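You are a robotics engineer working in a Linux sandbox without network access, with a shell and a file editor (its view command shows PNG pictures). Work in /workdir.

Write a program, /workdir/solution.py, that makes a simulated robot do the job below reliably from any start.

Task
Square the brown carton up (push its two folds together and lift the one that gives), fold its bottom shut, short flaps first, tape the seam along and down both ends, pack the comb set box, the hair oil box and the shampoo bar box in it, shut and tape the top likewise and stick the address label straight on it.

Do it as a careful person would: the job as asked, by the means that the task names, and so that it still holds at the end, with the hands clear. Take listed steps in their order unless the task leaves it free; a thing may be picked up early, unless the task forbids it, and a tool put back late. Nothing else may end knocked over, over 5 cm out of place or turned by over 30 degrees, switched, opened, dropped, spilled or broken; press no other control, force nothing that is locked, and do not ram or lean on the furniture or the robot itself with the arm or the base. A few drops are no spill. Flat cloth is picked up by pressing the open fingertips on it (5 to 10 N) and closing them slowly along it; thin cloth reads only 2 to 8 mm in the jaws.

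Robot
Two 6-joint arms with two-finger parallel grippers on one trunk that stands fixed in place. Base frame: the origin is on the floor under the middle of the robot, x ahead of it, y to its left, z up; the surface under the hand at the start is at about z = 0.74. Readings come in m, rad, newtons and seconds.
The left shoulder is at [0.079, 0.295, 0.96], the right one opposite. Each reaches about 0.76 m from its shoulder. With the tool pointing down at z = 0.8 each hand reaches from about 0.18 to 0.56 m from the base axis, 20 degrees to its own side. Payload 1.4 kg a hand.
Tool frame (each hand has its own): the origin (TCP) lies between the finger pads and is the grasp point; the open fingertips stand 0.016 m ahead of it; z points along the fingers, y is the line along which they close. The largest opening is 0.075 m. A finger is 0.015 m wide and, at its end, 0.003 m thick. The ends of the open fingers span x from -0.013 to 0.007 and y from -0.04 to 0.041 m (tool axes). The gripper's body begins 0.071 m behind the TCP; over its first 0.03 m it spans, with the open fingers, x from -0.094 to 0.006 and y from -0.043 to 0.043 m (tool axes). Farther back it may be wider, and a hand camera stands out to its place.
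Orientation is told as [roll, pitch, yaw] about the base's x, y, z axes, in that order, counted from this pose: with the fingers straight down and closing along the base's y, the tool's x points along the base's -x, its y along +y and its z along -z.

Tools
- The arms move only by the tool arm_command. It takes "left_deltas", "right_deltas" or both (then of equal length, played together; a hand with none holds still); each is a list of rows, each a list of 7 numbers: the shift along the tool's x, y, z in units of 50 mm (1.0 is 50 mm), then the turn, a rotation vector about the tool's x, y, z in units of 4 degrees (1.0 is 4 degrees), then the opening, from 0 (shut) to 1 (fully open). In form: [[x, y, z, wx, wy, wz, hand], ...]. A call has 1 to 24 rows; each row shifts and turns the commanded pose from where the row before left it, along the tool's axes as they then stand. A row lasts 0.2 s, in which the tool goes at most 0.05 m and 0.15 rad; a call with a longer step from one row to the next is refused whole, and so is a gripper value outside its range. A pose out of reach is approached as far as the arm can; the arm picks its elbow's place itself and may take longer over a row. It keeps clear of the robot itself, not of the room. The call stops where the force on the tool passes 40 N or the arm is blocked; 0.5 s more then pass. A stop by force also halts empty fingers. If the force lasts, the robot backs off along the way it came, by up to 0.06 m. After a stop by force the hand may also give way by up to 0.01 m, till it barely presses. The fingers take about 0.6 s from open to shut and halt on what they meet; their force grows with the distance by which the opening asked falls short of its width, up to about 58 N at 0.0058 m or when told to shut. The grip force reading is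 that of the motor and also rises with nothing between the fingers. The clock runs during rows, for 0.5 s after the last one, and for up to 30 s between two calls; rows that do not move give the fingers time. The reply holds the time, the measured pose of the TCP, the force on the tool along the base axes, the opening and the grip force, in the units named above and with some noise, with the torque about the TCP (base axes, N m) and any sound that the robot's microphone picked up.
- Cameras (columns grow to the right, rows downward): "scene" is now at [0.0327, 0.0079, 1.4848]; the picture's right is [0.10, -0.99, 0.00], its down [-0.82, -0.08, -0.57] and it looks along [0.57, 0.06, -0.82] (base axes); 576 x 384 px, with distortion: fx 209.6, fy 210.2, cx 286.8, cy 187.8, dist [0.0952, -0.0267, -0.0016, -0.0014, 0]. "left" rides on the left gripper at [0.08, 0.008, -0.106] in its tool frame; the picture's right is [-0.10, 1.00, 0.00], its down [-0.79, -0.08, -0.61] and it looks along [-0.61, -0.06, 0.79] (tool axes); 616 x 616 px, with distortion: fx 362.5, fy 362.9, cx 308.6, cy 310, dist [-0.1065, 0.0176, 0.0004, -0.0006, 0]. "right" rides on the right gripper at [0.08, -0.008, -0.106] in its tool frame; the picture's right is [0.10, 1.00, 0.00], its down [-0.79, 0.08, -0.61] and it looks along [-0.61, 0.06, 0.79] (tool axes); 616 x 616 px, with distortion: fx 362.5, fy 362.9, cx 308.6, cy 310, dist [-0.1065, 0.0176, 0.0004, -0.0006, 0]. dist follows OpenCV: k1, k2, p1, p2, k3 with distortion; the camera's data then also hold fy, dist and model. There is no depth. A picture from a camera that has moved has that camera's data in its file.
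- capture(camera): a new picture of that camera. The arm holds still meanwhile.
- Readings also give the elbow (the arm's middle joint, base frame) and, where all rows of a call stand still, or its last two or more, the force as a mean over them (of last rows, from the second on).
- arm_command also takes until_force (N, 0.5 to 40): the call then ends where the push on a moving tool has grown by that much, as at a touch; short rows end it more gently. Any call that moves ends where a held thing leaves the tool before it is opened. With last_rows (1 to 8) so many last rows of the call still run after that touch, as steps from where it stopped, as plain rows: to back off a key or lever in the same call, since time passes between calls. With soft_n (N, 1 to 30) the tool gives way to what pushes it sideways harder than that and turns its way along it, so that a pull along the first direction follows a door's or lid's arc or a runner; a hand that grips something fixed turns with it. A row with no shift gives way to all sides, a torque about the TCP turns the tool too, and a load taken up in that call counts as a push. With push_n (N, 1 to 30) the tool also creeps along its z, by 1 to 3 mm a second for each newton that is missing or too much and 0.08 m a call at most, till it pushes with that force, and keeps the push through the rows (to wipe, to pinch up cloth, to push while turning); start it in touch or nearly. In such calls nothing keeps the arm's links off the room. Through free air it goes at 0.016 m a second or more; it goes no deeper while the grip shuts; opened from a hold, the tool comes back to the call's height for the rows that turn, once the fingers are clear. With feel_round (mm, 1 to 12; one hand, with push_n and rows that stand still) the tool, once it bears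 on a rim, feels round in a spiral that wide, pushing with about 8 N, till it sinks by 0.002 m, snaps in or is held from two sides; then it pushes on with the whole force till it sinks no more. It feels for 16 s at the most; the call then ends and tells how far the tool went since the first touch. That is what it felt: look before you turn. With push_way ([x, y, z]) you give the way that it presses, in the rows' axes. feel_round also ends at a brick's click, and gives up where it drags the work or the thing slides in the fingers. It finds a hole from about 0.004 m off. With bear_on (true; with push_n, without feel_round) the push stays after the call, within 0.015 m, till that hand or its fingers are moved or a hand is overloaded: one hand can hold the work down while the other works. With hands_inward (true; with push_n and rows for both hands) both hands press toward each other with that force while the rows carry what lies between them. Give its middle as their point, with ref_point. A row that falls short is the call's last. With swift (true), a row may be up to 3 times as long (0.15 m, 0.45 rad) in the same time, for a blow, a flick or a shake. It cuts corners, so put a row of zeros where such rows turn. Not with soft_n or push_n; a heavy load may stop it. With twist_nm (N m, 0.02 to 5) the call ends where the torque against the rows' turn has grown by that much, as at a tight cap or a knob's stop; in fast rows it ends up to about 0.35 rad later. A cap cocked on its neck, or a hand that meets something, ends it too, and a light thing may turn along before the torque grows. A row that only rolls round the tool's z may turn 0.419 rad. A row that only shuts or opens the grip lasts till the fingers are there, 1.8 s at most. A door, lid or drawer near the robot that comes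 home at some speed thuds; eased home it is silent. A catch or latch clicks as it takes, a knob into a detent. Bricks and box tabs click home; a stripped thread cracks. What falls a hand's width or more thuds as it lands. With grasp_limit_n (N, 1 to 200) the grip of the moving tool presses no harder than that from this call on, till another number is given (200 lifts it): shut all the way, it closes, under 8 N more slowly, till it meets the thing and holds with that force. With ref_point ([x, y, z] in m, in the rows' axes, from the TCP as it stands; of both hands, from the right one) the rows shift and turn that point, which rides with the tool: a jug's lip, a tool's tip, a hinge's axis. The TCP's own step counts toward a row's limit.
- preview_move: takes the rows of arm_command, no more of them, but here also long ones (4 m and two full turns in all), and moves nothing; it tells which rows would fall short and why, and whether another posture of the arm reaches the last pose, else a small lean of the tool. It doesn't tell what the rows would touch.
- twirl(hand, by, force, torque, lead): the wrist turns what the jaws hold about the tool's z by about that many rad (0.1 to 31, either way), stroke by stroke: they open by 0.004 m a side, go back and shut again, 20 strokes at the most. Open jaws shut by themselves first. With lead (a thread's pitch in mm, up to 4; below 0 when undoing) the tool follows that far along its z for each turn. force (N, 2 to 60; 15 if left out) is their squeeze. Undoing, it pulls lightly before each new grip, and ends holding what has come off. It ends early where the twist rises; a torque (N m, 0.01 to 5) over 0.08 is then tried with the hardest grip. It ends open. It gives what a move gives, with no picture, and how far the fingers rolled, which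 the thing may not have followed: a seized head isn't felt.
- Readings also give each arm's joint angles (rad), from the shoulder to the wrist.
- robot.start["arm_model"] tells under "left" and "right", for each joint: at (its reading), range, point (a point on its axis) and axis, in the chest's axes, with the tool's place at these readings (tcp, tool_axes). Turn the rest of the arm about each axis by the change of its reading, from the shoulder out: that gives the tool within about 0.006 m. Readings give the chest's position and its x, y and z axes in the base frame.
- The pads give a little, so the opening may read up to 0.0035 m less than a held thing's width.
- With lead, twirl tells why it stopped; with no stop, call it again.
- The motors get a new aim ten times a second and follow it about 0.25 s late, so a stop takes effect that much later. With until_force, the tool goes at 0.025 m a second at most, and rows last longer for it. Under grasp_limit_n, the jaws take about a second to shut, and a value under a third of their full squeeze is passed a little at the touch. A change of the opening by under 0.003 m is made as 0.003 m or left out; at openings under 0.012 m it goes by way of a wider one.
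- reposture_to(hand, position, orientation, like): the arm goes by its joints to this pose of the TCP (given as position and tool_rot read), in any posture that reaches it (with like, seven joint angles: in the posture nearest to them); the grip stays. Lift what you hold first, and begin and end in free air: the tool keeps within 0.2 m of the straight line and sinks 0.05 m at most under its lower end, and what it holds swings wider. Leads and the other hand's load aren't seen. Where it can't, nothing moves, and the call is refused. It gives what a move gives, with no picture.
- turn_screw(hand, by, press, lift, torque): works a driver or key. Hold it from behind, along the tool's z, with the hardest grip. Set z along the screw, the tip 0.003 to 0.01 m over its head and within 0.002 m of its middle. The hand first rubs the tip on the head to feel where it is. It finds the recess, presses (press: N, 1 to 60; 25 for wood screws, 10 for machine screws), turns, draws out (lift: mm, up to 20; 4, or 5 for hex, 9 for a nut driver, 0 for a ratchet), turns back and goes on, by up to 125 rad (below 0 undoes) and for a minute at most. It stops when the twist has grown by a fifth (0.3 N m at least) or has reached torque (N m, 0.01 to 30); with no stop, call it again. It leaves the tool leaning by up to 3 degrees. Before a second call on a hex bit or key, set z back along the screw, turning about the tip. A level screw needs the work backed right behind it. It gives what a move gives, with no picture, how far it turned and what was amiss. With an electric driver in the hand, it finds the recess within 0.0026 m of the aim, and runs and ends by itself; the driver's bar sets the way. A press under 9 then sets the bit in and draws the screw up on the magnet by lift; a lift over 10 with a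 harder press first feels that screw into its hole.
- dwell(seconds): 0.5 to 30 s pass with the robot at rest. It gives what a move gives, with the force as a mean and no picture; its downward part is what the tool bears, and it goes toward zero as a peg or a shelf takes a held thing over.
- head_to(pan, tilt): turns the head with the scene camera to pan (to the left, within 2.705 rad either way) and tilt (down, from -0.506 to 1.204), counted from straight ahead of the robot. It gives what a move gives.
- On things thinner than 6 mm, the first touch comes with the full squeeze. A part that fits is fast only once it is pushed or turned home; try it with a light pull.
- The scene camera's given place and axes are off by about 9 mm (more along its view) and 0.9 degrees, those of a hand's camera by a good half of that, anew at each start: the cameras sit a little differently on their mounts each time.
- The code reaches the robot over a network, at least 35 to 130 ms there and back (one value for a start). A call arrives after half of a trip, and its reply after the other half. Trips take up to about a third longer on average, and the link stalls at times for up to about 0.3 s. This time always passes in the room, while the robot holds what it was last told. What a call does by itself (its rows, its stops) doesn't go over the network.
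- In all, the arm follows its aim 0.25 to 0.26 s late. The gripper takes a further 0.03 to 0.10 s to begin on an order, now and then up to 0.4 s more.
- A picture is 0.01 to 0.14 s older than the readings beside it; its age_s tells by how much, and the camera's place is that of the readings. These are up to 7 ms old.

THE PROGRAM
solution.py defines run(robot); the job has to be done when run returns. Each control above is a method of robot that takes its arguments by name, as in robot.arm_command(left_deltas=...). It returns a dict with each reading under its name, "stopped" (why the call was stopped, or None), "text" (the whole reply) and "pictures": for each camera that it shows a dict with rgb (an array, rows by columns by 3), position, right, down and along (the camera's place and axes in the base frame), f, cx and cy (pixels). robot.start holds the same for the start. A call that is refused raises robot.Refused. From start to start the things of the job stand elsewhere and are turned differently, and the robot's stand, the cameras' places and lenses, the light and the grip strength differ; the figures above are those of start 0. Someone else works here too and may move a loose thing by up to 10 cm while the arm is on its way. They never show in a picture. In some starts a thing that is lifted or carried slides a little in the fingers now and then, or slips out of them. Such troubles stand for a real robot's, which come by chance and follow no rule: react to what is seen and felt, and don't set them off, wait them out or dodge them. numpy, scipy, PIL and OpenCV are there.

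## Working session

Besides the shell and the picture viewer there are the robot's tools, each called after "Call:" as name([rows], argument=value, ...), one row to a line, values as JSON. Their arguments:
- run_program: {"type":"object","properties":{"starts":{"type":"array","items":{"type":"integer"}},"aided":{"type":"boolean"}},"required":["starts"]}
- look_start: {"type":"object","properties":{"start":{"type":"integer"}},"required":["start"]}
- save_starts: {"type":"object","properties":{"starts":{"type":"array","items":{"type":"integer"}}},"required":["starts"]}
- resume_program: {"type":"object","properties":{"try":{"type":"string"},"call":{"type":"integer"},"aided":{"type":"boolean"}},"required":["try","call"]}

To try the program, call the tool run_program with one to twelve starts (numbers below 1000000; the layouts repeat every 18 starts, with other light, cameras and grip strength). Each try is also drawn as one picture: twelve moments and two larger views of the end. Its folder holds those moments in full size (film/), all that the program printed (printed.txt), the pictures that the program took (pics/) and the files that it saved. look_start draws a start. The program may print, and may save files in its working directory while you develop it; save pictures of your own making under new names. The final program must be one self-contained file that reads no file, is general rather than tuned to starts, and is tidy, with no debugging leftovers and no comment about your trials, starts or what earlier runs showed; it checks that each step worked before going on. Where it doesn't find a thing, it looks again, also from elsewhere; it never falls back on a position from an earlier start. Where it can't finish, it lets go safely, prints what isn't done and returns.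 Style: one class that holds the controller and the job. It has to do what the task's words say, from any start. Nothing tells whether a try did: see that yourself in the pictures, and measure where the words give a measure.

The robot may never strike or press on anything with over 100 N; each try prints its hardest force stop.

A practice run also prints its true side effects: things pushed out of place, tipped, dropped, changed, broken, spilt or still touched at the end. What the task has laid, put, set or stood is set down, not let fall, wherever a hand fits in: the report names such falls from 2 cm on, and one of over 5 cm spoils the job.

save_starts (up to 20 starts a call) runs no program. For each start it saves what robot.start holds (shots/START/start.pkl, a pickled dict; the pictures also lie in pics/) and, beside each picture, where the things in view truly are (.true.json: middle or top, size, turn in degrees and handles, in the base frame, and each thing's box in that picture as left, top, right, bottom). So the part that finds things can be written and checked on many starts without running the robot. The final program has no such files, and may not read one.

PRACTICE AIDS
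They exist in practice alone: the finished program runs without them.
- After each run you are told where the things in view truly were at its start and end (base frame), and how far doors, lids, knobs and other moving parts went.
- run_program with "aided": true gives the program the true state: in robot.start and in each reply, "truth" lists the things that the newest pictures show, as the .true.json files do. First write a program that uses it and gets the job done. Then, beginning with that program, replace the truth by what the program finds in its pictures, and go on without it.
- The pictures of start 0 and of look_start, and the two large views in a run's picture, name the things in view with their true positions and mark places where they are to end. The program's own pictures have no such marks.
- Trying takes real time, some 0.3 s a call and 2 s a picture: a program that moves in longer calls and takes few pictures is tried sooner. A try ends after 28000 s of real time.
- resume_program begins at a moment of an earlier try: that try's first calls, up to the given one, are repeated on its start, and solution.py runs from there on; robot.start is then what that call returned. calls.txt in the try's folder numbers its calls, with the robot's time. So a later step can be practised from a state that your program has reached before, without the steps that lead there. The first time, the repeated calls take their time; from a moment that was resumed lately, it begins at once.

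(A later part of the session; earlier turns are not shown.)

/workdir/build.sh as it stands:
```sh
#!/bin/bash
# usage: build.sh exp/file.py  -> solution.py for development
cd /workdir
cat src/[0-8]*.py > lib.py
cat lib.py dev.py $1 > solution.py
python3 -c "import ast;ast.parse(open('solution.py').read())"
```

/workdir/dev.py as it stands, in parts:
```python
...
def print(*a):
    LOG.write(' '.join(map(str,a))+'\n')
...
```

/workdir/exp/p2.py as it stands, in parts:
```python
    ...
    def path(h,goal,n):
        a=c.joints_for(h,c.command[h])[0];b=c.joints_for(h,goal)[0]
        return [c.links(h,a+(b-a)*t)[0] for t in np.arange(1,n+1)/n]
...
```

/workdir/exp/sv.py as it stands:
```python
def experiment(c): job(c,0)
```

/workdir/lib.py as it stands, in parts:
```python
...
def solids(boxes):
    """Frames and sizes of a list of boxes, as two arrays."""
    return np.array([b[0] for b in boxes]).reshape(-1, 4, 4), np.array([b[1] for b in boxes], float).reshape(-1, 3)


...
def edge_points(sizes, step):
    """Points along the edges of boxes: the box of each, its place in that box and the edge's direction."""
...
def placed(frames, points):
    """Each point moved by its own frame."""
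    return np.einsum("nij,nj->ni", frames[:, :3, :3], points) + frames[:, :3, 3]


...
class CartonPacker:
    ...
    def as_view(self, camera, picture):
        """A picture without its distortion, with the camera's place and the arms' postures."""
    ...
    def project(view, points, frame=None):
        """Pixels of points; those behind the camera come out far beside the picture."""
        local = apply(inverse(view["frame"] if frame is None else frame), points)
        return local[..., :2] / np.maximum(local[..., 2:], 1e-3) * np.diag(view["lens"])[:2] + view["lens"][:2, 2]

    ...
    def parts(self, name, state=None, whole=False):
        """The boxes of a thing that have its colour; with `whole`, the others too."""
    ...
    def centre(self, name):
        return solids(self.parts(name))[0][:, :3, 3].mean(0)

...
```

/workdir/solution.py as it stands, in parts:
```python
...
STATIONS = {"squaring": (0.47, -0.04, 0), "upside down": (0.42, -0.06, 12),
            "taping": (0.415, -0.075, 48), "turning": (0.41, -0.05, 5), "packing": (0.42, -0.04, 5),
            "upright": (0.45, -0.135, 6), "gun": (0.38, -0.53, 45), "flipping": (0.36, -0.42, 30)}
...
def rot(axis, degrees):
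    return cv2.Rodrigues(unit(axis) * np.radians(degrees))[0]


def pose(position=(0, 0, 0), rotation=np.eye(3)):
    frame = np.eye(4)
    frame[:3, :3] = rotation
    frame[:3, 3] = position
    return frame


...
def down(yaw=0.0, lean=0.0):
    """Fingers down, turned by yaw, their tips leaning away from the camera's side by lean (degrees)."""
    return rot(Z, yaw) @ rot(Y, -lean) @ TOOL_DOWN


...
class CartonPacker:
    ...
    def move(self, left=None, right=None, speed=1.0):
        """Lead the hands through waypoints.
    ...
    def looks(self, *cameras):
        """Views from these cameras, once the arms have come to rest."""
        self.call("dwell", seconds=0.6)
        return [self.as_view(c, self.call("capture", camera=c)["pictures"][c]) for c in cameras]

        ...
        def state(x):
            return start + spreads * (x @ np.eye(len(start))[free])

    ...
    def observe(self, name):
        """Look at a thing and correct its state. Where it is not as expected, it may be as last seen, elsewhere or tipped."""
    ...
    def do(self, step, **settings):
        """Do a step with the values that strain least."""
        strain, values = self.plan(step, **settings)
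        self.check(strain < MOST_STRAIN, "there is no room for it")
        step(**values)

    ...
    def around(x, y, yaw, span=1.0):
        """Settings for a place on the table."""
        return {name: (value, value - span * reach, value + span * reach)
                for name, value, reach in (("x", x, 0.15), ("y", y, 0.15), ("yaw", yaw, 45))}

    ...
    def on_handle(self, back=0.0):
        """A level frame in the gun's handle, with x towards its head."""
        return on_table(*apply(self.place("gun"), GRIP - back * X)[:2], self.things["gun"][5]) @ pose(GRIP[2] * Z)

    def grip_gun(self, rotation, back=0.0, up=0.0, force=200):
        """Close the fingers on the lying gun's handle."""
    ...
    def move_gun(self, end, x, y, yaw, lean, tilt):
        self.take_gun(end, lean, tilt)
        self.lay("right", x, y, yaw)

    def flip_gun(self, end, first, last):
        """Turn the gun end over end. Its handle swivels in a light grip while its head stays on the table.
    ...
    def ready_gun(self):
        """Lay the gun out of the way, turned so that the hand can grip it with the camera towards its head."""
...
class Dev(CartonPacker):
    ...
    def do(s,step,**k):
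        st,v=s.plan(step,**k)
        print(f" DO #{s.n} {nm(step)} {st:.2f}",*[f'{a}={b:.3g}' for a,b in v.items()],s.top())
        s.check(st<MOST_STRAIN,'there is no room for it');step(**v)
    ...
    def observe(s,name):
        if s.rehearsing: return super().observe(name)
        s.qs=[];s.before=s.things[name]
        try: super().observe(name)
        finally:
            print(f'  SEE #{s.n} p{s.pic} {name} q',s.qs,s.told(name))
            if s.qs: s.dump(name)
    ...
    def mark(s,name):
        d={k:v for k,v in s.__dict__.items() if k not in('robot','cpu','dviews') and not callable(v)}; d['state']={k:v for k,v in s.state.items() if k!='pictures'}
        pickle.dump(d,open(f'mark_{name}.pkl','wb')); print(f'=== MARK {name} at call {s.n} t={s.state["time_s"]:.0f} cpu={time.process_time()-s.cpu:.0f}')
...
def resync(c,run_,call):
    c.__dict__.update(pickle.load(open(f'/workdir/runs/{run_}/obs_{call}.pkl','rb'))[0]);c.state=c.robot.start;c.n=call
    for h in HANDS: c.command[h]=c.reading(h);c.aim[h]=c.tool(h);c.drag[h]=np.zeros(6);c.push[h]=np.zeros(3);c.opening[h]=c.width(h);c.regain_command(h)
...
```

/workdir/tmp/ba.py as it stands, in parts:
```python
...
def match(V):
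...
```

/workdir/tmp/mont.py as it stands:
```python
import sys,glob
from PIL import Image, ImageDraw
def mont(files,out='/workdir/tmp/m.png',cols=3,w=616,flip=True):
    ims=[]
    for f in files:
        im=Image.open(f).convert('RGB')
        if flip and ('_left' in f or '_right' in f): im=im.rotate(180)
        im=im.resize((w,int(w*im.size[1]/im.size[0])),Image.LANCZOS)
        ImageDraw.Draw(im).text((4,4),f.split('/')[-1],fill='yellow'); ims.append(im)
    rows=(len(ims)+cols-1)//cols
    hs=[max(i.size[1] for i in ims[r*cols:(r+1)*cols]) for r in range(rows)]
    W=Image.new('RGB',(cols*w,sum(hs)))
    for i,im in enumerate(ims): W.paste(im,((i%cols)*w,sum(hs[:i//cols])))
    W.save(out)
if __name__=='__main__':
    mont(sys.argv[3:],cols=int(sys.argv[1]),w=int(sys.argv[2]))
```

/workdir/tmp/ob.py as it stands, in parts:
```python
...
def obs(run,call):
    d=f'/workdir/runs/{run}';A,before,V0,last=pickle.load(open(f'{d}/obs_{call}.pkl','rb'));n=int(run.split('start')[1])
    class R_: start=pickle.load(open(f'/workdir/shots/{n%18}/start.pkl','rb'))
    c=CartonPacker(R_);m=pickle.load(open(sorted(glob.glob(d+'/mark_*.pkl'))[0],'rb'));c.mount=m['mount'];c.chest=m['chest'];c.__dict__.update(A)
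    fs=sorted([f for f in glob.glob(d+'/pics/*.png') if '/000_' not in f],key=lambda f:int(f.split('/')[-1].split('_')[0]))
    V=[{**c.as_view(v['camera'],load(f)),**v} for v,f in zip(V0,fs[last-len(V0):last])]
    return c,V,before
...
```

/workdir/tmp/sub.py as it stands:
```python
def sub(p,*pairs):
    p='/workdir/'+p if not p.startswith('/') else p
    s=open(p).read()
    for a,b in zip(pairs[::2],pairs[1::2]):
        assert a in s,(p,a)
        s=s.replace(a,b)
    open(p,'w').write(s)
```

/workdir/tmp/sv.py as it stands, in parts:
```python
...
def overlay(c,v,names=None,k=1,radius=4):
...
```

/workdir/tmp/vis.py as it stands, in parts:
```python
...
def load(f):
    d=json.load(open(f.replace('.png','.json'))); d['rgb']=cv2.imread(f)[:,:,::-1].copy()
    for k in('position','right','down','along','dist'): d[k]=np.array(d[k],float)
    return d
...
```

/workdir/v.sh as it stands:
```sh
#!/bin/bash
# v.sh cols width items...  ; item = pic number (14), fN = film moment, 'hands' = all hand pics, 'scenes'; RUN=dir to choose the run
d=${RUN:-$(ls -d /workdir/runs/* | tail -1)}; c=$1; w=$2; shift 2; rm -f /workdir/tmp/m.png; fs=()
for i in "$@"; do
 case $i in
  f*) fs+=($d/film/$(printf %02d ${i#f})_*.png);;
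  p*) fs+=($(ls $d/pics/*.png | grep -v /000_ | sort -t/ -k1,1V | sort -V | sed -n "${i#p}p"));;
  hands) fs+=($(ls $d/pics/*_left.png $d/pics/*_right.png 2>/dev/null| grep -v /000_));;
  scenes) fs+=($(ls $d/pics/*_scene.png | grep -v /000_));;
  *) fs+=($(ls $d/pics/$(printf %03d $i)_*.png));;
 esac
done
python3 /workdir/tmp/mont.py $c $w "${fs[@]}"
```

Call:
resume_program(try="078_start44", call=96, aided=true)

```text
start 44: the program ran to its end; ended at 155 s after 34 calls; force stops 0; side effects: none; picture: runs/083_start44/film.png
truly, at the start (base frame, m): brown carton middle [0.366, 0.101, 0.742], turned -86.0 degrees; comb set box middle [0.261, 0.355, 0.753], turned 88.0 degrees; brown carton inside top [0.322, 0.098, 0.828], turned -86.0 degrees; hair oil box middle [0.337, 0.308, 0.76], turned -93.0 degrees; shampoo bar box middle [0.424, 0.287, 0.756], turned -92.0 degrees; address label middle [0.506, 0.295, 0.815], turned -88.0 degrees; brown carton back bottom flap middle [0.285, -0.075, 0.752], turned to 0.0 degrees (shut 90.0, open 0.0); brown carton front bottom flap middle [0.273, 0.094, 0.742], turned to 0.0 degrees (shut 90.0, open 0.0); brown carton left bottom flap middle [0.274, 0.13, 0.749], turned to 0.0 degrees (shut 90.0, open 0.0); brown carton back wall middle [0.378, -0.068, 0.752], turned to 178.0 degrees (shut 90.0, open 0.0); brown carton left wall middle [0.364, 0.136, 0.749], turned to 2.0 degrees (shut 90.0, open 0.0); brown carton back top flap middle [0.472, -0.061, 0.752], turned to 0.0 degrees (shut 90.0, open 0.0); brown carton front top flap middle [0.46, 0.108, 0.742], turned to 0.0 degrees (shut 90.0, open 0.0); brown carton left top flap middle [0.453, 0.143, 0.749], turned to 0.0 degrees (shut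 90.0, open 0.0); label feeder middle [0.532, 0.296, 0.777], turned -88.0 degrees; red tape gun middle [0.388, -0.332, 0.769], turned -16.0 degrees
truly, at the end (base frame, m): comb set box middle [0.261, 0.355, 0.753], turned 88.0 degrees; brown carton inside top [0.322, 0.098, 0.828], turned -86.0 degrees; hair oil box middle [0.337, 0.308, 0.76], turned -93.0 degrees; shampoo bar box middle [0.424, 0.287, 0.756], turned -92.0 degrees; address label middle [0.506, 0.295, 0.815], turned -88.0 degrees; red tape gun middle [0.368, -0.413, 0.769], turned 30.0 degrees; brown carton left bottom flap middle [0.274, 0.13, 0.749], turned to 0.0 degrees (shut 90.0, open 0.0); brown carton left wall middle [0.364, 0.136, 0.749], turned to 2.0 degrees (shut 90.0, open 0.0); brown carton front bottom flap middle [0.273, 0.094, 0.742], turned to 0.0 degrees (shut 90.0, open 0.0); brown carton right bottom flap middle [0.291, -0.11, 0.745], turned to -0.0 degrees (shut 90.0, open 0.0); brown carton left top flap middle [0.453, 0.143, 0.749], turned to 0.0 degrees (shut 90.0, open 0.0); brown carton back bottom flap middle [0.285, -0.075, 0.752], turned to 0.0 degrees (shut 90.0, open 0.0); brown carton front top flap middle [0.46, 0.108, 0.742], turned to 0.0 degrees (shut 90.0, open 0.0); brown carton right wall middle [0.381, -0.104, 0.745], turned to 2.0 degrees (shut 90.0, open 0.0); label feeder middle [0.532, 0.296, 0.777], turned -88.0 degrees; brown carton back wall middle [0.378, -0.068, 0.752], turned to 178.0 degrees (shut 90.0, open 0.0)
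truly, parts that move: brown carton back bottom flap turns from 90 (shut) to 0 (open) degrees: 0 at the start, 0 to 0 on the way, 0 at the end; brown carton front bottom flap turns from 90 (shut) to 0 (open) degrees: 0 at the start, 0 to 0 on the way, 0 at the end; brown carton left bottom flap turns from 90 (shut) to 0 (open) degrees: 0 at the start, 0 to 0 on the way, 0 at the end; brown carton back wall turns from 90 (shut) to 0 (open) degrees: 178 at the start, 178 to 178 on the way, 178 at the end; brown carton left wall turns from 90 (shut) to 0 (open) degrees: 2 at the start, 2 to 2 on the way, 2 at the end; brown carton back top flap turns from 90 (shut) to 0 (open) degrees: 0 at the start, 0 to 0 on the way, 0 at the end; brown carton front top flap turns from 90 (shut) to 0 (open) degrees: 0 at the start, 0 to 0 on the way, 0 at the end; brown carton left top flap turns from 90 (shut) to 0 (open) degrees: 0 at the start, 0 to 0 on the way, 0 at the end
```

```bash
cd /workdir && cut -c1-220 runs/083_start44/log.txt
```

```text
  SEE #102 p3 gun q [0.91] [ 0.319 -0.451] 42.2  off [-5. -5.] 0.2 tilt 0
 DO #102 move_gun(180,) 0.03 x=0.36 y=-0.42 yaw=30 lean=5 tilt=0 
       .#104 grip_gun+6 r miss [-0.  1. -1.] F [ 0.  0. -2.] w 55
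    glance #108 p6 gun q [0.81] [ 0.317 -0.452] 42.1  off [-7. -6.] 0.1 tilt 0
       .#109 grip_gun+9 r miss [-1.  1. -1.] F [ 0. -0. -2.] w 55
       .#113 grip_gun+11 r miss [-1.  1.  0.] F [ 0. -0. -3.] w 55
       .#116 grip_gun+13 r miss [-1.  1.  0.] F [ 0. -0. -3.] w 30
       .#118 take_gun+5 r miss [ 2. -2.  1.] F [-1. -0.  0.] w 22
       .#119 lay+6 r miss [-1.  0. -1.] F [-0.  0. -0.] w 22
       .#120 lay+7 r miss [ 0.  1. -1.] F [-0.  0. -0.] w 22
       .#121 lay+9 r miss [0. 2. 1.] F [-0. -0. -0.] w 22
       .#122 lay+12 r miss [-0.  2. -0.] F [ 0.  0. -3.] w 22
       .#124 lay+14 r miss [ 2.  1. -2.] F [-1.  0.  5.] w 50
  SEE #130 p9 gun q [0.93] [ 0.362 -0.418] 29.6  off [-6. -5.] -0.4 tilt 0
 DO #130 flip_gun(0,) 19.21 first=-1.71 last=37.6 gun-leaflet=18.9@flip_gun+15 right-leaflet=0.3@flip_gun+17
FAILED there is no room for it
```

View /workdir/runs/083_start44/film.png

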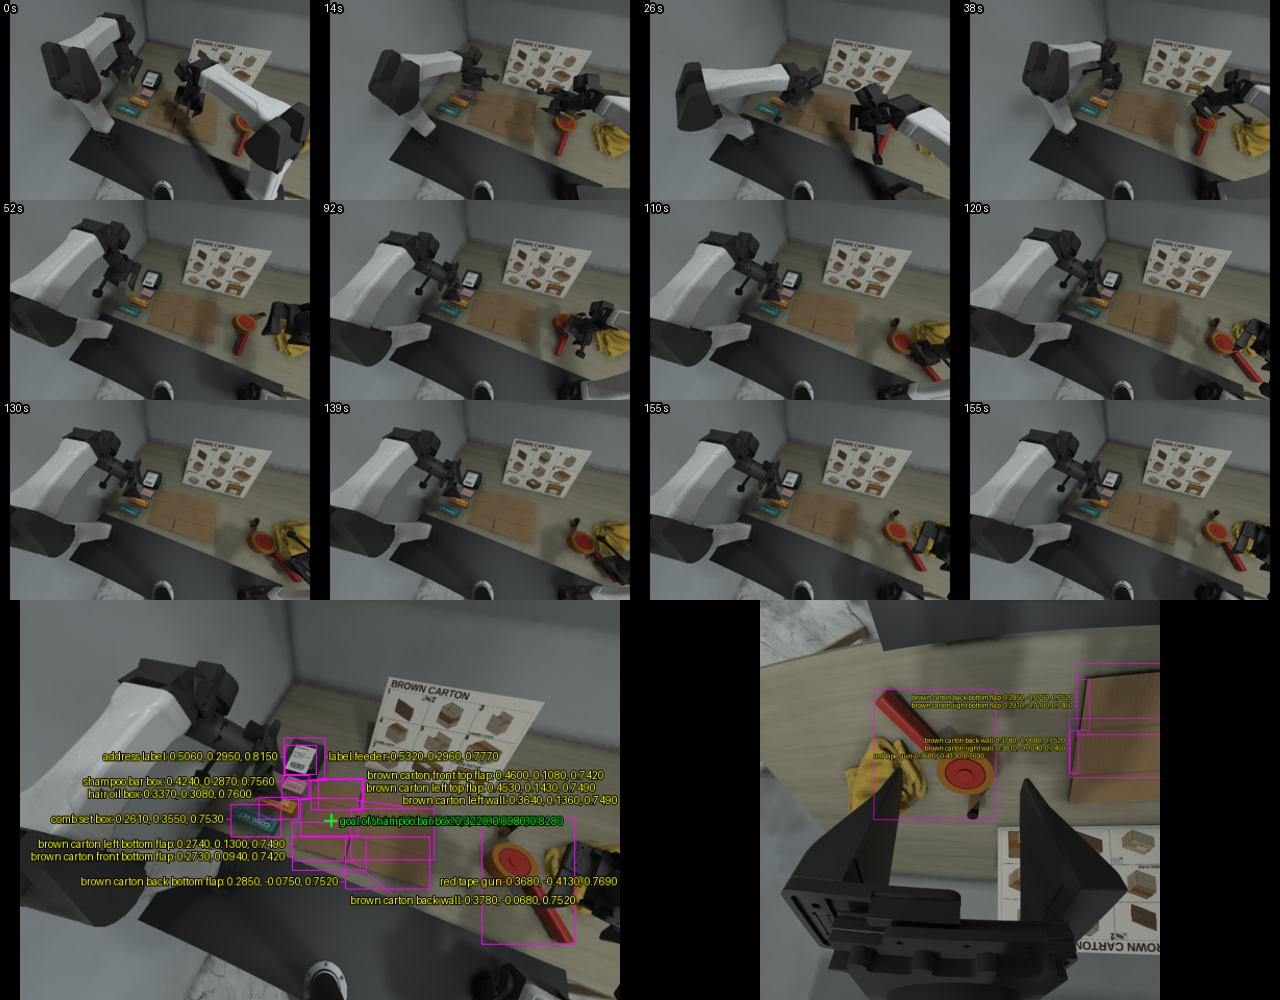

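```bash
cd /workdir && cat > exp/r.py <<'E'
RESUME='078_start44 1'
def experiment(c):
    c.observe('gun')
    leans={"first": (0, -25, 40), "last": (30, -25, 50)}
    def moved(x,y,yaw,lean,tilt,**v):
        c.move_gun(180,x,y,yaw,lean,tilt)
        if c.rehearsing: c.flip_gun(0,**v)
    c.do(moved, **c.around(*STATIONS['flipping'],1), lean=(5,-25,55), tilt=(0,-25,25),**leans)
    c.observe('gun')
    c.do(functools.partial(c.flip_gun,0),**leans)
    c.mark('flipped')
    c.ready_gun()
    c.mark('back')
E
./build.sh exp/r.py && python3 -c "import ast;ast.parse(open('/workdir/solution.py').read())" && echo ok
```

```text
ok
```

Call:
resume_program(try="078_start44", call=96, aided=true)

```text
start 44: the program ran to its end; ended at 248 s after 95 calls; force stops 0; side effects: none; picture: runs/084_start44/film.png
truly, at the start (base frame, m): brown carton middle [0.366, 0.101, 0.742], turned -86.0 degrees; comb set box middle [0.261, 0.355, 0.753], turned 88.0 degrees; brown carton inside top [0.322, 0.098, 0.828], turned -86.0 degrees; hair oil box middle [0.337, 0.308, 0.76], turned -93.0 degrees; shampoo bar box middle [0.424, 0.287, 0.756], turned -92.0 degrees; address label middle [0.506, 0.295, 0.815], turned -88.0 degrees; brown carton back bottom flap middle [0.285, -0.075, 0.752], turned to 0.0 degrees (shut 90.0, open 0.0); brown carton front bottom flap middle [0.273, 0.094, 0.742], turned to 0.0 degrees (shut 90.0, open 0.0); brown carton left bottom flap middle [0.274, 0.13, 0.749], turned to 0.0 degrees (shut 90.0, open 0.0); brown carton back wall middle [0.378, -0.068, 0.752], turned to 178.0 degrees (shut 90.0, open 0.0); brown carton left wall middle [0.364, 0.136, 0.749], turned to 2.0 degrees (shut 90.0, open 0.0); brown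 carton back top flap middle [0.472, -0.061, 0.752], turned to 0.0 degrees (shut 90.0, open 0.0); brown carton front top flap middle [0.46, 0.108, 0.742], turned to 0.0 degrees (shut 90.0, open 0.0); brown carton left top flap middle [0.453, 0.143, 0.749], turned to 0.0 degrees (shut 90.0, open 0.0); label feeder middle [0.532, 0.296, 0.777], turned -88.0 degrees; red tape gun middle [0.388, -0.332, 0.769], turned -16.0 degrees
truly, at the end (base frame, m): comb set box middle [0.261, 0.355, 0.753], turned 88.0 degrees; brown carton inside top [0.322, 0.098, 0.828], turned -86.0 degrees; hair oil box middle [0.337, 0.308, 0.76], turned -93.0 degrees; shampoo bar box middle [0.424, 0.287, 0.756], turned -92.0 degrees; address label middle [0.506, 0.295, 0.815], turned -88.0 degrees; red tape gun middle [0.306, -0.437, 0.769], turned 39.0 degrees; brown carton left bottom flap middle [0.274, 0.13, 0.749], turned to 0.0 degrees (shut 90.0, open 0.0); brown carton left wall middle [0.364, 0.136, 0.749], turned to 2.0 degrees (shut 90.0, open 0.0); brown carton front bottom flap middle [0.273, 0.094, 0.742], turned to 0.0 degrees (shut 90.0, open 0.0); brown carton right bottom flap middle [0.291, -0.11, 0.745], turned to -0.0 degrees (shut 90.0, open 0.0); brown carton left top flap middle [0.453, 0.143, 0.749], turned to 0.0 degrees (shut 90.0, open 0.0); brown carton back bottom flap middle [0.285, -0.075, 0.752], turned to 0.0 degrees (shut 90.0, open 0.0); brown carton front top flap middle [0.46, 0.108, 0.742], turned to 0.0 degrees (shut 90.0, open 0.0); brown carton right wall middle [0.381, -0.104, 0.745], turned to 2.0 degrees (shut 90.0, open 0.0); label feeder middle [0.532, 0.296, 0.777], turned -88.0 degrees; brown carton back wall middle [0.378, -0.068, 0.752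], turned to 178.0 degrees (shut 90.0, open 0.0)
truly, parts that move: brown carton back bottom flap turns from 90 (shut) to 0 (open) degrees: 0 at the start, 0 to 0 on the way, 0 at the end; brown carton front bottom flap turns from 90 (shut) to 0 (open) degrees: 0 at the start, 0 to 0 on the way, 0 at the end; brown carton left bottom flap turns from 90 (shut) to 0 (open) degrees: 0 at the start, 0 to 0 on the way, 0 at the end; brown carton back wall turns from 90 (shut) to 0 (open) degrees: 178 at the start, 178 to 178 on the way, 178 at the end; brown carton left wall turns from 90 (shut) to 0 (open) degrees: 2 at the start, 2 to 2 on the way, 2 at the end; brown carton back top flap turns from 90 (shut) to 0 (open) degrees: 0 at the start, 0 to 0 on the way, 0 at the end; brown carton front top flap turns from 90 (shut) to 0 (open) degrees: 0 at the start, 0 to 0 on the way, 0 at the end; brown carton left top flap turns from 90 (shut) to 0 (open) degrees: 0 at the start, 0 to 0 on the way, 0 at the end
```

```bash
cd /workdir && cut -c1-220 runs/084_start44/log.txt
```

```text
  SEE #102 p3 gun q [0.93] [ 0.32  -0.451] 42.2  off [-4. -5.] 0.2 tilt 0
 DO #102 moved 0.00 x=0.318 y=-0.426 yaw=39.2 lean=6.34 tilt=3.71 first=3.76 last=33.6 
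       .#103 grip_gun+6 r miss [-1.  3. -3.] F [-0.  0.  0.] w 55
    glance #107 p6 gun q [0.78] [ 0.317 -0.452] 42.2  off [-7. -6.] 0.2 tilt 0
       .#108 grip_gun+9 r miss [-2.  3. -4.] F [-0.  0.  0.] w 55
       .#111 grip_gun+11 r miss [-1.  1.  1.] F [ 0. -0. -4.] w 55
       .#116 grip_gun+13 r miss [ 4. -3.  0.] F [-0.  0. -3.] w 33
       .#118 take_gun+5 r miss [ 3. -2. -1.] F [-1. -1.  1.] w 22
       .#119 lay+6 r miss [ 0. -1. -3.] F [ 0.  0. -1.] w 22
       .#120 lay+7 r miss [ 1.  0. -4.] F [-0.  0. -0.] w 22
       .#124 lay+9 r miss [2. 1. 2.] F [-0. -0. -1.] w 22
       .#125 lay+12 r miss [3. 1. 1.] F [ 0. -0. -5.] w 22
       .#127 lay+14 r miss [ 2.  1. -1.] F [-1. -0.  4.] w 50
  SEE #133 p9 gun q [0.92] [ 0.324 -0.425] 39.2  off [-5. -5.] -0.8 tilt 0
 DO #133 flip_gun(0,) 0.00 first=0 last=30 
       .#134 grip_gun+6 r miss [-0.  2. -2.] F [-0. -1. -3.] w 55
    glance #138 p12 gun q [0.72] [ 0.324 -0.424] 38.9  off [-5. -4.] -1.1 tilt 0
       .#139 grip_gun+9 r miss [-1.  3. -2.] F [-0. -0. -2.] w 55
       .#143 grip_gun+11 r miss [-2.  3. -2.] F [-0. -0. -2.] w 55
       .#148 grip_gun+13 r miss [-1.  0. -1.] F [-0.  0.  0.] w 30
       .#152 flip_gun+17 r miss [-14.  -6.  -5.] F [ 2.  2. -2.] w 22
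       .#154 flip_gun+19 r miss [ 2. -0. -1.] F [-1. -0.  3.] w 50
=== MARK flipped at call 154 t=186 cpu=2
  SEE #166 p18 gun q [0.53, 0.0, 0.3, 0.38, 0.2, 0.12, 0.11, 0.51, 0.0, 0.28, 0.44, 0.28, 0.2, 0.06] [ 0.479 -0.296] -141.3  off [-135. -112.] 0.7 tilt 0 z 0.769 mine [   0.797 -180.       0.   ] []
       .#167 grip_gun+6 r miss [-1.  5. -1.] F [-1. -1.  1.] w 55
    glance #171 p21 gun q [0.31] [ 0.479 -0.296] -141.3  off [-135. -112.] 0.7 tilt 0 z 0.769 mine [   0.797 -180.       0.   ] []
       .#172 grip_gun+9 r miss [-2.  3. -2.] F [-1. -0.  1.] w 55
       .#176 grip_gun+11 r miss [-2.  1. -1.] F [ 1.  0. -1.] w 55
       .#179 grip_gun+13 r miss [-0. -1. -0.] F [ 0.  0. -1.] w 30
       .#183 flip_gun+17 r miss [ 1. -1.  6.] F [ 1.  0. -6.] w 22
       .#185 flip_gun+19 r miss [ 1. -0. -1.] F [-2. -1.  5.] w 50
  SEE #191 p24 gun q [0.91] [ 0.301 -0.442] 39.2  off [-5. -5.] 0.2 tilt 0 z 0.769 mine [ 0.74  0.   -0.  ] []
=== MARK back at call 191 t=248 cpu=16
```

```bash
cd /workdir && python3 - <<'E'
import sys;sys.path.insert(0,'/workdir/tmp')
from ob import *
c,V,b=obs('084_start44',166)
print(c.things['gun'],b)
def crop(v,r=.2):
    p=c.project(v,c.centre('gun')[None])[0];s=abs(c.project(v,c.centre('gun')[None]+r*v['frame'][:3,0])[0]-p).max()
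    o=[]
    for im in (v['rgb'],overlay(c,v,['gun'])):
        M=np.array([[210/s,0,210-p[0]*210/s],[0,210/s,210-p[1]*210/s]]);o.append(cv2.warpAffine(im,M,(420,420),flags=cv2.INTER_CUBIC))
    return np.vstack(o)
cv2.imwrite('tmp/m.png',np.hstack([crop(V[i]) for i in (0,1,4)])[...,::-1])
E
```

```text
[   0.4787   -0.2962    0.797  -180.        0.     -141.2729] [   0.438    -0.3316    0.797  -180.        0.     -141.0696]
```

View /workdir/tmp/m.png

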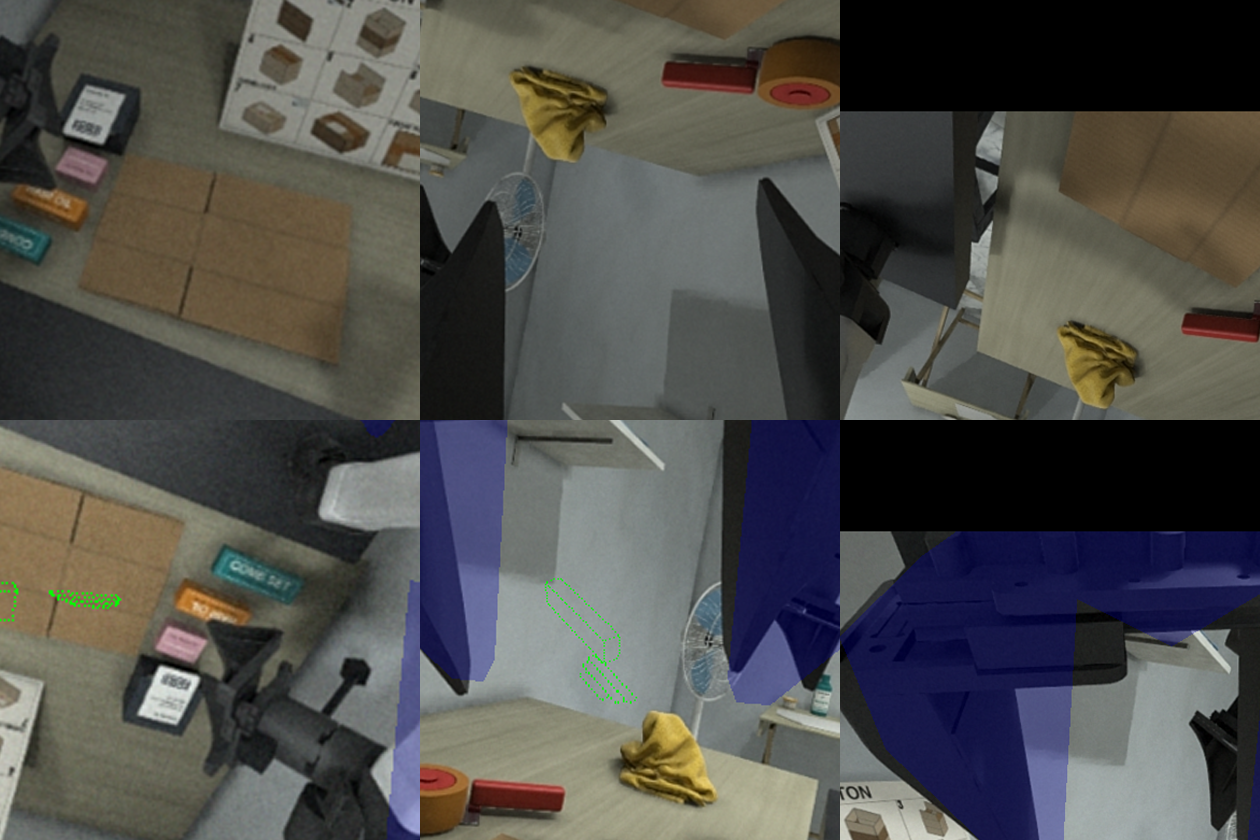

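```bash
cd /workdir && ls runs/084_start44/pics/*.png | wc -l; ls runs/084_start44/pics | tail -8; tail -3 runs/084_start44/calls.txt | cut -c1-200; python3 - <<'E'
import sys;sys.path.insert(0,'tmp')
from sub import sub
sub('tmp/ob.py',"""    V=[{**c.as_view(v['camera'],load(f)),**v} for v,f in zip(V0,fs[last-len(V0):last])]""",
"""    last=sum('capture' in l for l in list(open(d+'/calls.txt')) if int(re.match(r'\\s*(\\d+)',l)[1])<=call) if re.match(r'\\s*\\d',open(d+'/calls.txt').read()) else last
    V=[{**c.as_view(v['camera'],load(f)),**v} for v,f in zip(V0,fs[last-len(V0):last])]""")
open('tmp/ob.py','a').write('''
def crops(c,V,name,r=.2,w=400):
    def crop(v):
        p=c.project(v,c.centre(name)[None])[0];s=abs(c.project(v,c.centre(name)[None]+r*v['frame'][:3,0])[0]-p).max();k=w/2/s
        M=np.array([[k,0,w/2-p[0]*k],[0,k,w/2-p[1]*k]]);a=cv2.warpAffine(v['rgb'],M,(w,w),flags=cv2.INTER_CUBIC);b=a.copy()
        F,S=solids(c.parts(name));part,loc,_=edge_points(S,.005)
        for q in (c.project(v,placed(F[part],loc))-p)*k+w/2: cv2.circle(b,tuple(int(x) for x in q),0,(0,255,0),-1)
        return np.vstack([a,b])
    cv2.imwrite('/workdir/tmp/m.png',np.hstack([crop(v) for v in V])[...,::-1])
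''')
E
head -3 runs/084_start44/calls.txt | cut -c1-200; python3 - <<'E'
import sys;sys.path.insert(0,'/workdir/tmp')
from ob import *
c,V,b=obs('084_start44',166)
crops(c,[V[i] for i in (0,1,4)],'gun')
E
```

```text
25
195_scene.json
195_scene.png
215_left.json
215_left.png
216_right.json
216_right.png
217_scene.json
217_scene.png
189 248.2 s capture
190 248.3 s capture
191 248.3 s capture
1 2.6 s arm_command
2 3.7 s dwell
3 3.8 s captureTraceback (most recent call last):
  File "<stdin>", line 4, in <module>
IndexError: list index out of range
```

View /workdir/tmp/m.png

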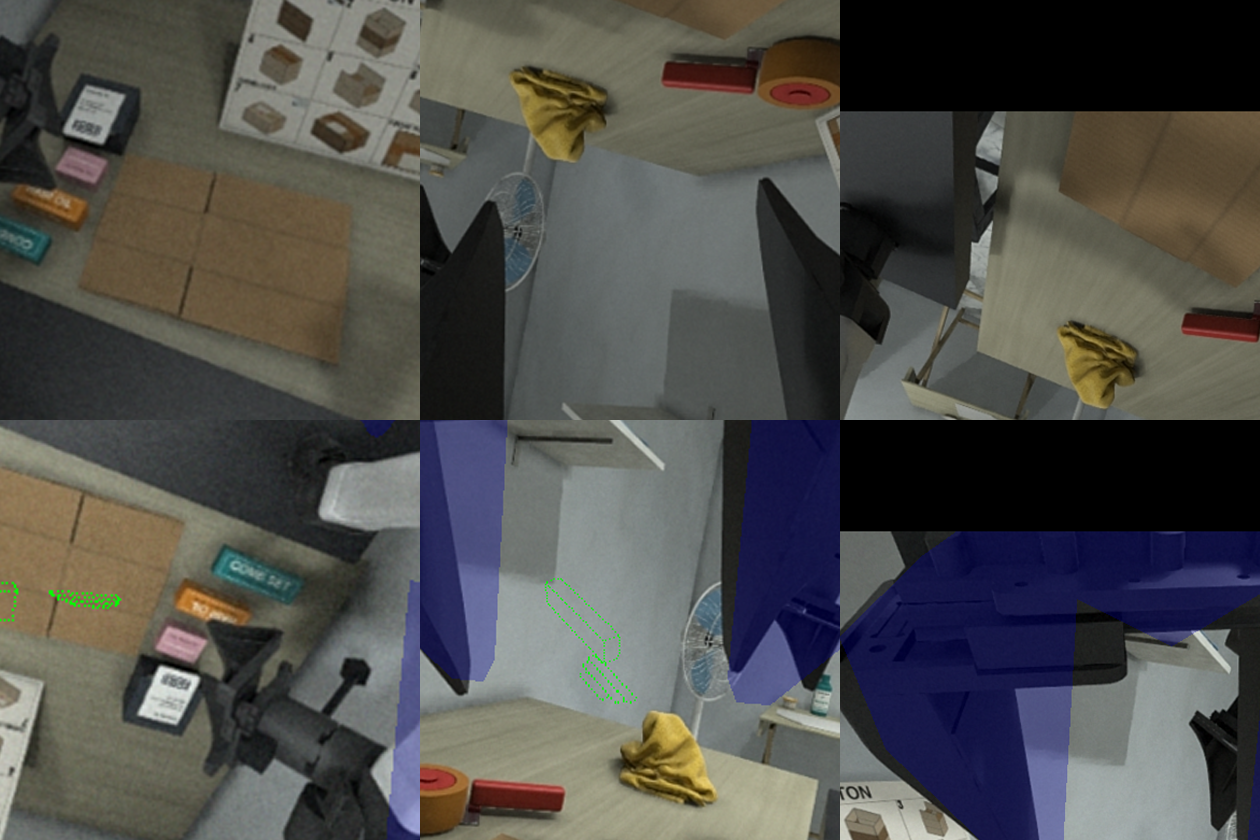

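```bash
cd /workdir && ls runs/084_start44/pics/*.png | xargs -n1 basename | tr '\n' ' '; echo; ls runs/084_start44/ ; ls runs/078_start44/pics/*.png | head -12| xargs -n1 basename | tr '\n' ' '; grep -c capture runs/084_start44/calls.txt; cat tmp/sv.py | head -30
```

```text
112_scene.png 116_left.png 117_right.png 118_scene.png 121_left.png 122_right.png 123_scene.png 150_left.png 151_right.png 152_scene.png 155_left.png 156_right.png 157_scene.png 180_left.png 181_right.png 182_scene.png 187_left.png 188_right.png 189_scene.png 193_left.png 194_right.png 195_scene.png 215_left.png 216_right.png 217_scene.png 
calls.txt
film
film.png
log.txt
mark_back.pkl
mark_flipped.pkl
obs_102.pkl
obs_107.pkl
obs_133.pkl
obs_138.pkl
obs_166.pkl
obs_171.pkl
obs_191.pkl
pics
printed.txt
solution.py
000_left.png 000_right.png 000_scene.png 003_left.png 004_right.png 005_scene.png 008_left.png 009_right.png 013_left.png 014_right.png 015_scene.png 018_left.png 66
import sys;sys.path.insert(0,'/workdir/tmp')
from vis import *
import glob,time,os
def survey(run,cal=True):
    d=f'/workdir/runs/{run}';V0,T,mount,chest=pickle.load(open(d+'/survey.pkl','rb'));n=int(run.split('start')[1])
    class R_: start=pickle.load(open(f'/workdir/shots/{n%18}/start.pkl','rb'))
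    c=CartonPacker(R_);c.mount=mount;c.chest=chest;V=[]
    fs=[f for f in sorted(glob.glob(d+'/pics/*.png')) if '/000_' not in f]
    for v,f in zip(V0,fs):
        w=c.as_view(v['camera'],load(f));w['arms']=v['arms'];V.append(w)
    c.balance(V)
    if cal:
        f=d+'/err2.pkl'
        if not os.path.exists(f) or cal==2: P=c.calibrate(V);pickle.dump((c.errors,P),open(f,'wb'))
        e,c.points=pickle.load(open(f,'rb'));c.adopt_errors(np.concatenate([e[k] for k in CAMERAS])/ERROR_SPREAD,V)
    return c,V,T
def overlay(c,v,names=None,k=1,radius=4):
    im=cv2.resize(v['rgb'],None,fx=k,fy=k,interpolation=cv2.INTER_CUBIC);im=np.clip(im*1.4,0,255).astype(np.uint8)
    m=cv2.resize(c.clear_of_robot(v),None,fx=k,fy=k,interpolation=cv2.INTER_NEAREST)==0;im[m]=im[m]*.7+(0,0,50)
    for n in names or [n for n in c.things if n in LOOKS]:
        cnt,part,local,nor,pix=c.outline(v,n,radius,c.colours[n]);F,S=solids(c.parts(n))
        p,l,_=edge_points(S,.005);P=placed(F[p],l);o=v['frame'][:3,3];r=np.linalg.norm(P-o,axis=1)
        P=P[first_hit(o,(P-o)/r[:,None],F,S)>r-.002]
        for u in c.project(v,P): 
            if abs(u).max()<2000: cv2.circle(im,tuple(((u+.5)*k-.5).round().astype(int)),0,(0,255,0),-1)
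        for u in pix: cv2.circle(im,tuple(((u+.5)*k-.5).round().astype(int)),1,(255,0,255),-1)
    return im if v['camera']=='scene' else im[::-1,::-1].copy()
if __name__=='__main__':
    for r in sys.argv[1:]:
        t=time.time();c,V,T=survey(r,2);print(r,time.time()-t,len(c.points),c.table_colour)
```

```bash
cd /workdir && python3 - <<'E'
import re
s=open('tmp/ob.py').read()
s=re.sub(r"    last=sum\('capture'.*\n","    last+=not glob.glob(d+'/pics/000_*')\n",s)
open('tmp/ob.py','w').write(s)
E
python3 - <<'E'
import sys;sys.path.insert(0,'/workdir/tmp')
from ob import *
c,V,b=obs('084_start44',166)
crops(c,[V[i] for i in (0,1,4)],'gun')
E
```

```text
(no output)
```

View /workdir/tmp/m.png

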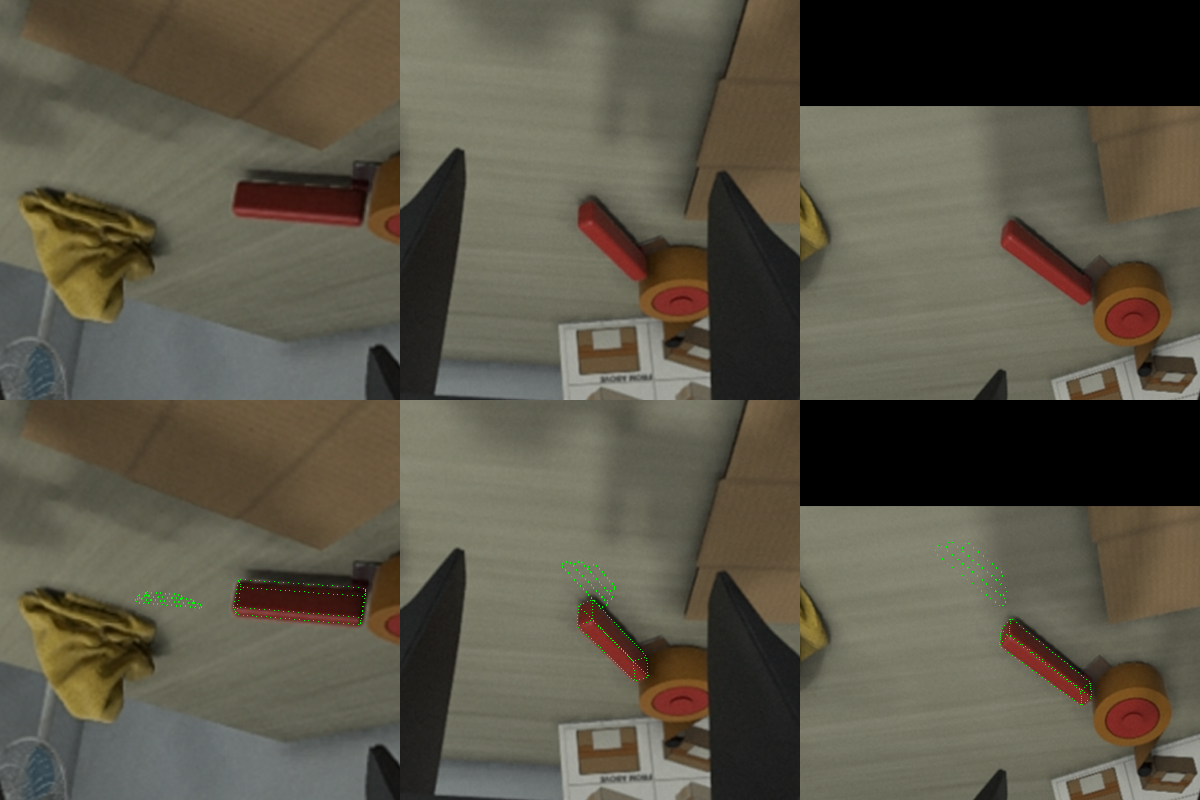

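```bash
cd /workdir && cat > exp/r.py <<'E'
RESUME='078_start44 1'
def experiment(c):
    resync(c,'084_start44',133)
    back, up, length = 0.065, 0.006, 0.279;end,first,last=0,0,30
    stages = [(20, .27, 0), (40, .23, 0), (55, .18, 0), (68, .18, 2), (80, .18, 3), (90, .18, 3), (100, .18, 3), (112, .18, 3),
                  (124, .18, 2), (136, .18, 0)]
    def swung(slope, head, press):
            point = head * X + rot(Y, slope) @ (-length, 0, 0.028 * np.sign(90 - slope)) + (0.028 * np.sign(slope - 90), 0, up - 0.028)
            return start @ pose(point, down(end, first + (last - first) * slope / 180)), -press * Z
    c.grip_gun(down(end, first), back, up, 14)
    start = c.on_handle(back)
    for st in stages:
        c.move(right=swung(*st),speed=.4);c.looks('left');t=c.truth['red tape gun'];print(st,t['centre'],t['yaw'],t['tilt'],c.state['right_grasp_force'])
E
./build.sh exp/r.py && python3 -c "import ast;ast.parse(open('/workdir/solution.py').read())" && echo ok
```

```text
ok
```

Call:
resume_program(try="084_start44", call=133, aided=true)

```text
start 44: the program ran to its end; ended at 195 s after 44 calls; force stops 0; side effects: post gun is still touched; picture: runs/085_start44/film.png
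truly, at the start (base frame, m): brown carton middle [0.366, 0.101, 0.742], turned -86.0 degrees; comb set box middle [0.261, 0.355, 0.753], turned 88.0 degrees; brown carton inside top [0.322, 0.098, 0.828], turned -86.0 degrees; hair oil box middle [0.337, 0.308, 0.76], turned -93.0 degrees; shampoo bar box middle [0.424, 0.287, 0.756], turned -92.0 degrees; address label middle [0.506, 0.295, 0.815], turned -88.0 degrees; brown carton back bottom flap middle [0.285, -0.075, 0.752], turned to 0.0 degrees (shut 90.0, open 0.0); brown carton front bottom flap middle [0.273, 0.094, 0.742], turned to 0.0 degrees (shut 90.0, open 0.0); brown carton left bottom flap middle [0.274, 0.13, 0.749], turned to 0.0 degrees (shut 90.0, open 0.0); brown carton back wall middle [0.378, -0.068, 0.752], turned to 178.0 degrees (shut 90.0, open 0.0); brown carton left wall middle [0.364, 0.136, 0.749], turned to 2.0 degrees (shut 90.0, open 0.0); brown carton back top flap middle [0.472, -0.061, 0.752], turned to 0.0 degrees (shut 90.0, open 0.0); brown carton front top flap middle [0.46, 0.108, 0.742], turned to 0.0 degrees (shut 90.0, open 0.0); brown carton left top flap middle [0.453, 0.143, 0.749], turned to 0.0 degrees (shut 90.0, open 0.0); label feeder middle [0.532, 0.296, 0.777], turned -88.0 degrees; red tape gun middle [0.388, -0.332, 0.769], turned -16.0 degrees
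truly, at the end (base frame, m): comb set box middle [0.261, 0.355, 0.753], turned 88.0 degrees; brown carton inside top [0.322, 0.098, 0.828], turned -86.0 degrees; hair oil box middle [0.337, 0.308, 0.76], turned -93.0 degrees; shampoo bar box middle [0.424, 0.287, 0.756], turned -92.0 degrees; address label middle [0.506, 0.295, 0.815], turned -88.0 degrees; red tape gun middle [0.591, -0.221, 0.88], turned 32.0 degrees; brown carton right top flap middle [0.471, -0.097, 0.745], turned to -0.0 degrees (shut 90.0, open 0.0); carton leaflet middle [0.767, -0.105, 0.873], turned -79.0 degrees; brown carton back top flap middle [0.472, -0.061, 0.752], turned to 0.0 degrees (shut 90.0, open 0.0); brown carton left bottom flap middle [0.274, 0.13, 0.749], turned to 0.0 degrees (shut 90.0, open 0.0); brown carton right wall middle [0.381, -0.104, 0.745], turned to 2.0 degrees (shut 90.0, open 0.0); brown carton left wall middle [0.364, 0.136, 0.749], turned to 2.0 degrees (shut 90.0, open 0.0); brown carton front bottom flap middle [0.273, 0.094, 0.742], turned to 0.0 degrees (shut 90.0, open 0.0); brown carton back wall middle [0.378, -0.068, 0.752], turned to 178.0 degrees (shut 90.0, open 0.0); brown carton left top flap middle [0.453, 0.143, 0.749], turned to 0.0 degrees (shut 90.0, open 0.0); yellow t-shirt middle [0.453, -0.585, 0.775], its own corners (two of the hem, then the upper outer ends) [[0.373, -0.579, 0.742], [0.452, -0.559, 0.741], [0.47, -0.683, 0.741], [0.393, -0.512, 0.743]], the middle of its top edge [0.546, -0.637, 0.742], 18% lying open
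truly, parts that move: brown carton back bottom flap turns from 90 (shut) to 0 (open) degrees: 0 at the start, 0 to 0 on the way, 0 at the end; brown carton front bottom flap turns from 90 (shut) to 0 (open) degrees: 0 at the start, 0 to 0 on the way, 0 at the end; brown carton left bottom flap turns from 90 (shut) to 0 (open) degrees: 0 at the start, 0 to 0 on the way, 0 at the end; brown carton back wall turns from 90 (shut) to 0 (open) degrees: 178 at the start, 178 to 178 on the way, 178 at the end; brown carton left wall turns from 90 (shut) to 0 (open) degrees: 2 at the start, 2 to 2 on the way, 2 at the end; brown carton back top flap turns from 90 (shut) to 0 (open) degrees: 0 at the start, 0 to 0 on the way, 0 at the end; brown carton front top flap turns from 90 (shut) to 0 (open) degrees: 0 at the start, 0 to 0 on the way, 0 at the end; brown carton left top flap turns from 90 (shut) to 0 (open) degrees: 0 at the start, 0 to 0 on the way, 0 at the end
```

```bash
cd /workdir && cut -c1-220 runs/085_start44/log.txt; RUN=runs/085_start44 ./v.sh 5 256 p5 p6 p7 p8 p9 p10 p11 p12 p13 p14
```

```text
       .#134 grip_gun+6 r miss [2. 1. 2.] F [-1. -1. -7.] w 55
    glance #138 p3 gun q [0.74] [ 0.324 -0.424] 38.9  off [-5. -4.] -1.1 tilt 0
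       .#139 grip_gun+9 r miss [2. 2. 3.] F [-1. -2. -7.] w 55
       .#144 grip_gun+11 r miss [ 1. -2.  4.] F [-0. -1. -5.] w 55
       .#146 grip_gun+13 r miss [-1.  2. -0.] F [-0. -1. -2.] w 30
       .#148 experiment+11 r miss [ 5. -1. -1.] F [-0.  0.  2.] w 22
(20, 0.27, 0) [0.322, -0.43, 0.819] 39.0 21 15.8
       .#151 experiment+11 r miss [ 4. -1.  1.] F [0. 1. 2.] w 22
(40, 0.23, 0) [0.317, -0.435, 0.86] 39.0 42 15.8
       .#154 experiment+11 r miss [1. 0. 0.] F [0. 1. 3.] w 22
(55, 0.18, 0) [0.302, -0.442, 0.879] 39.0 58 16.4
       .#157 experiment+11 r miss [ 0. -1. -5.] F [0. 1. 0.] w 22
(68, 0.18, 2) [0.33, -0.419, 0.889] 41.0 69 15.8
       .#160 experiment+11 r miss [-3. -0. -8.] F [1. 1. 1.] w 22
(80, 0.18, 3) [0.363, -0.387, 0.893] 44.0 75 16.4
       .#163 experiment+11 r miss [-4. -3. -8.] F [1. 1. 1.] w 22
(90, 0.18, 3) [0.399, -0.36, 0.893] 43.0 75 16.1
       .#166 experiment+11 r miss [ -4.  -1. -10.] F [1. 1. 1.] w 22
(100, 0.18, 3) [0.439, -0.327, 0.893] 42.0 75 16.4
       .#169 experiment+11 r miss [-2. -2. -5.] F [ 1.  1. -2.] w 22
(112, 0.18, 3) [0.491, -0.29, 0.89] 38.0 72 16.6
       .#172 experiment+11 r miss [ 0. -3.  9.] F [ 2.  1. -5.] w 22
(124, 0.18, 2) [0.542, -0.255, 0.886] 33.0 69 15.8
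       .#175 experiment+11 r miss [ 2. -5. 26.] F [ 3.  2. -8.] w 22
(136, 0.18, 0) [0.591, -0.221, 0.88] 32.0 62 16.4
```

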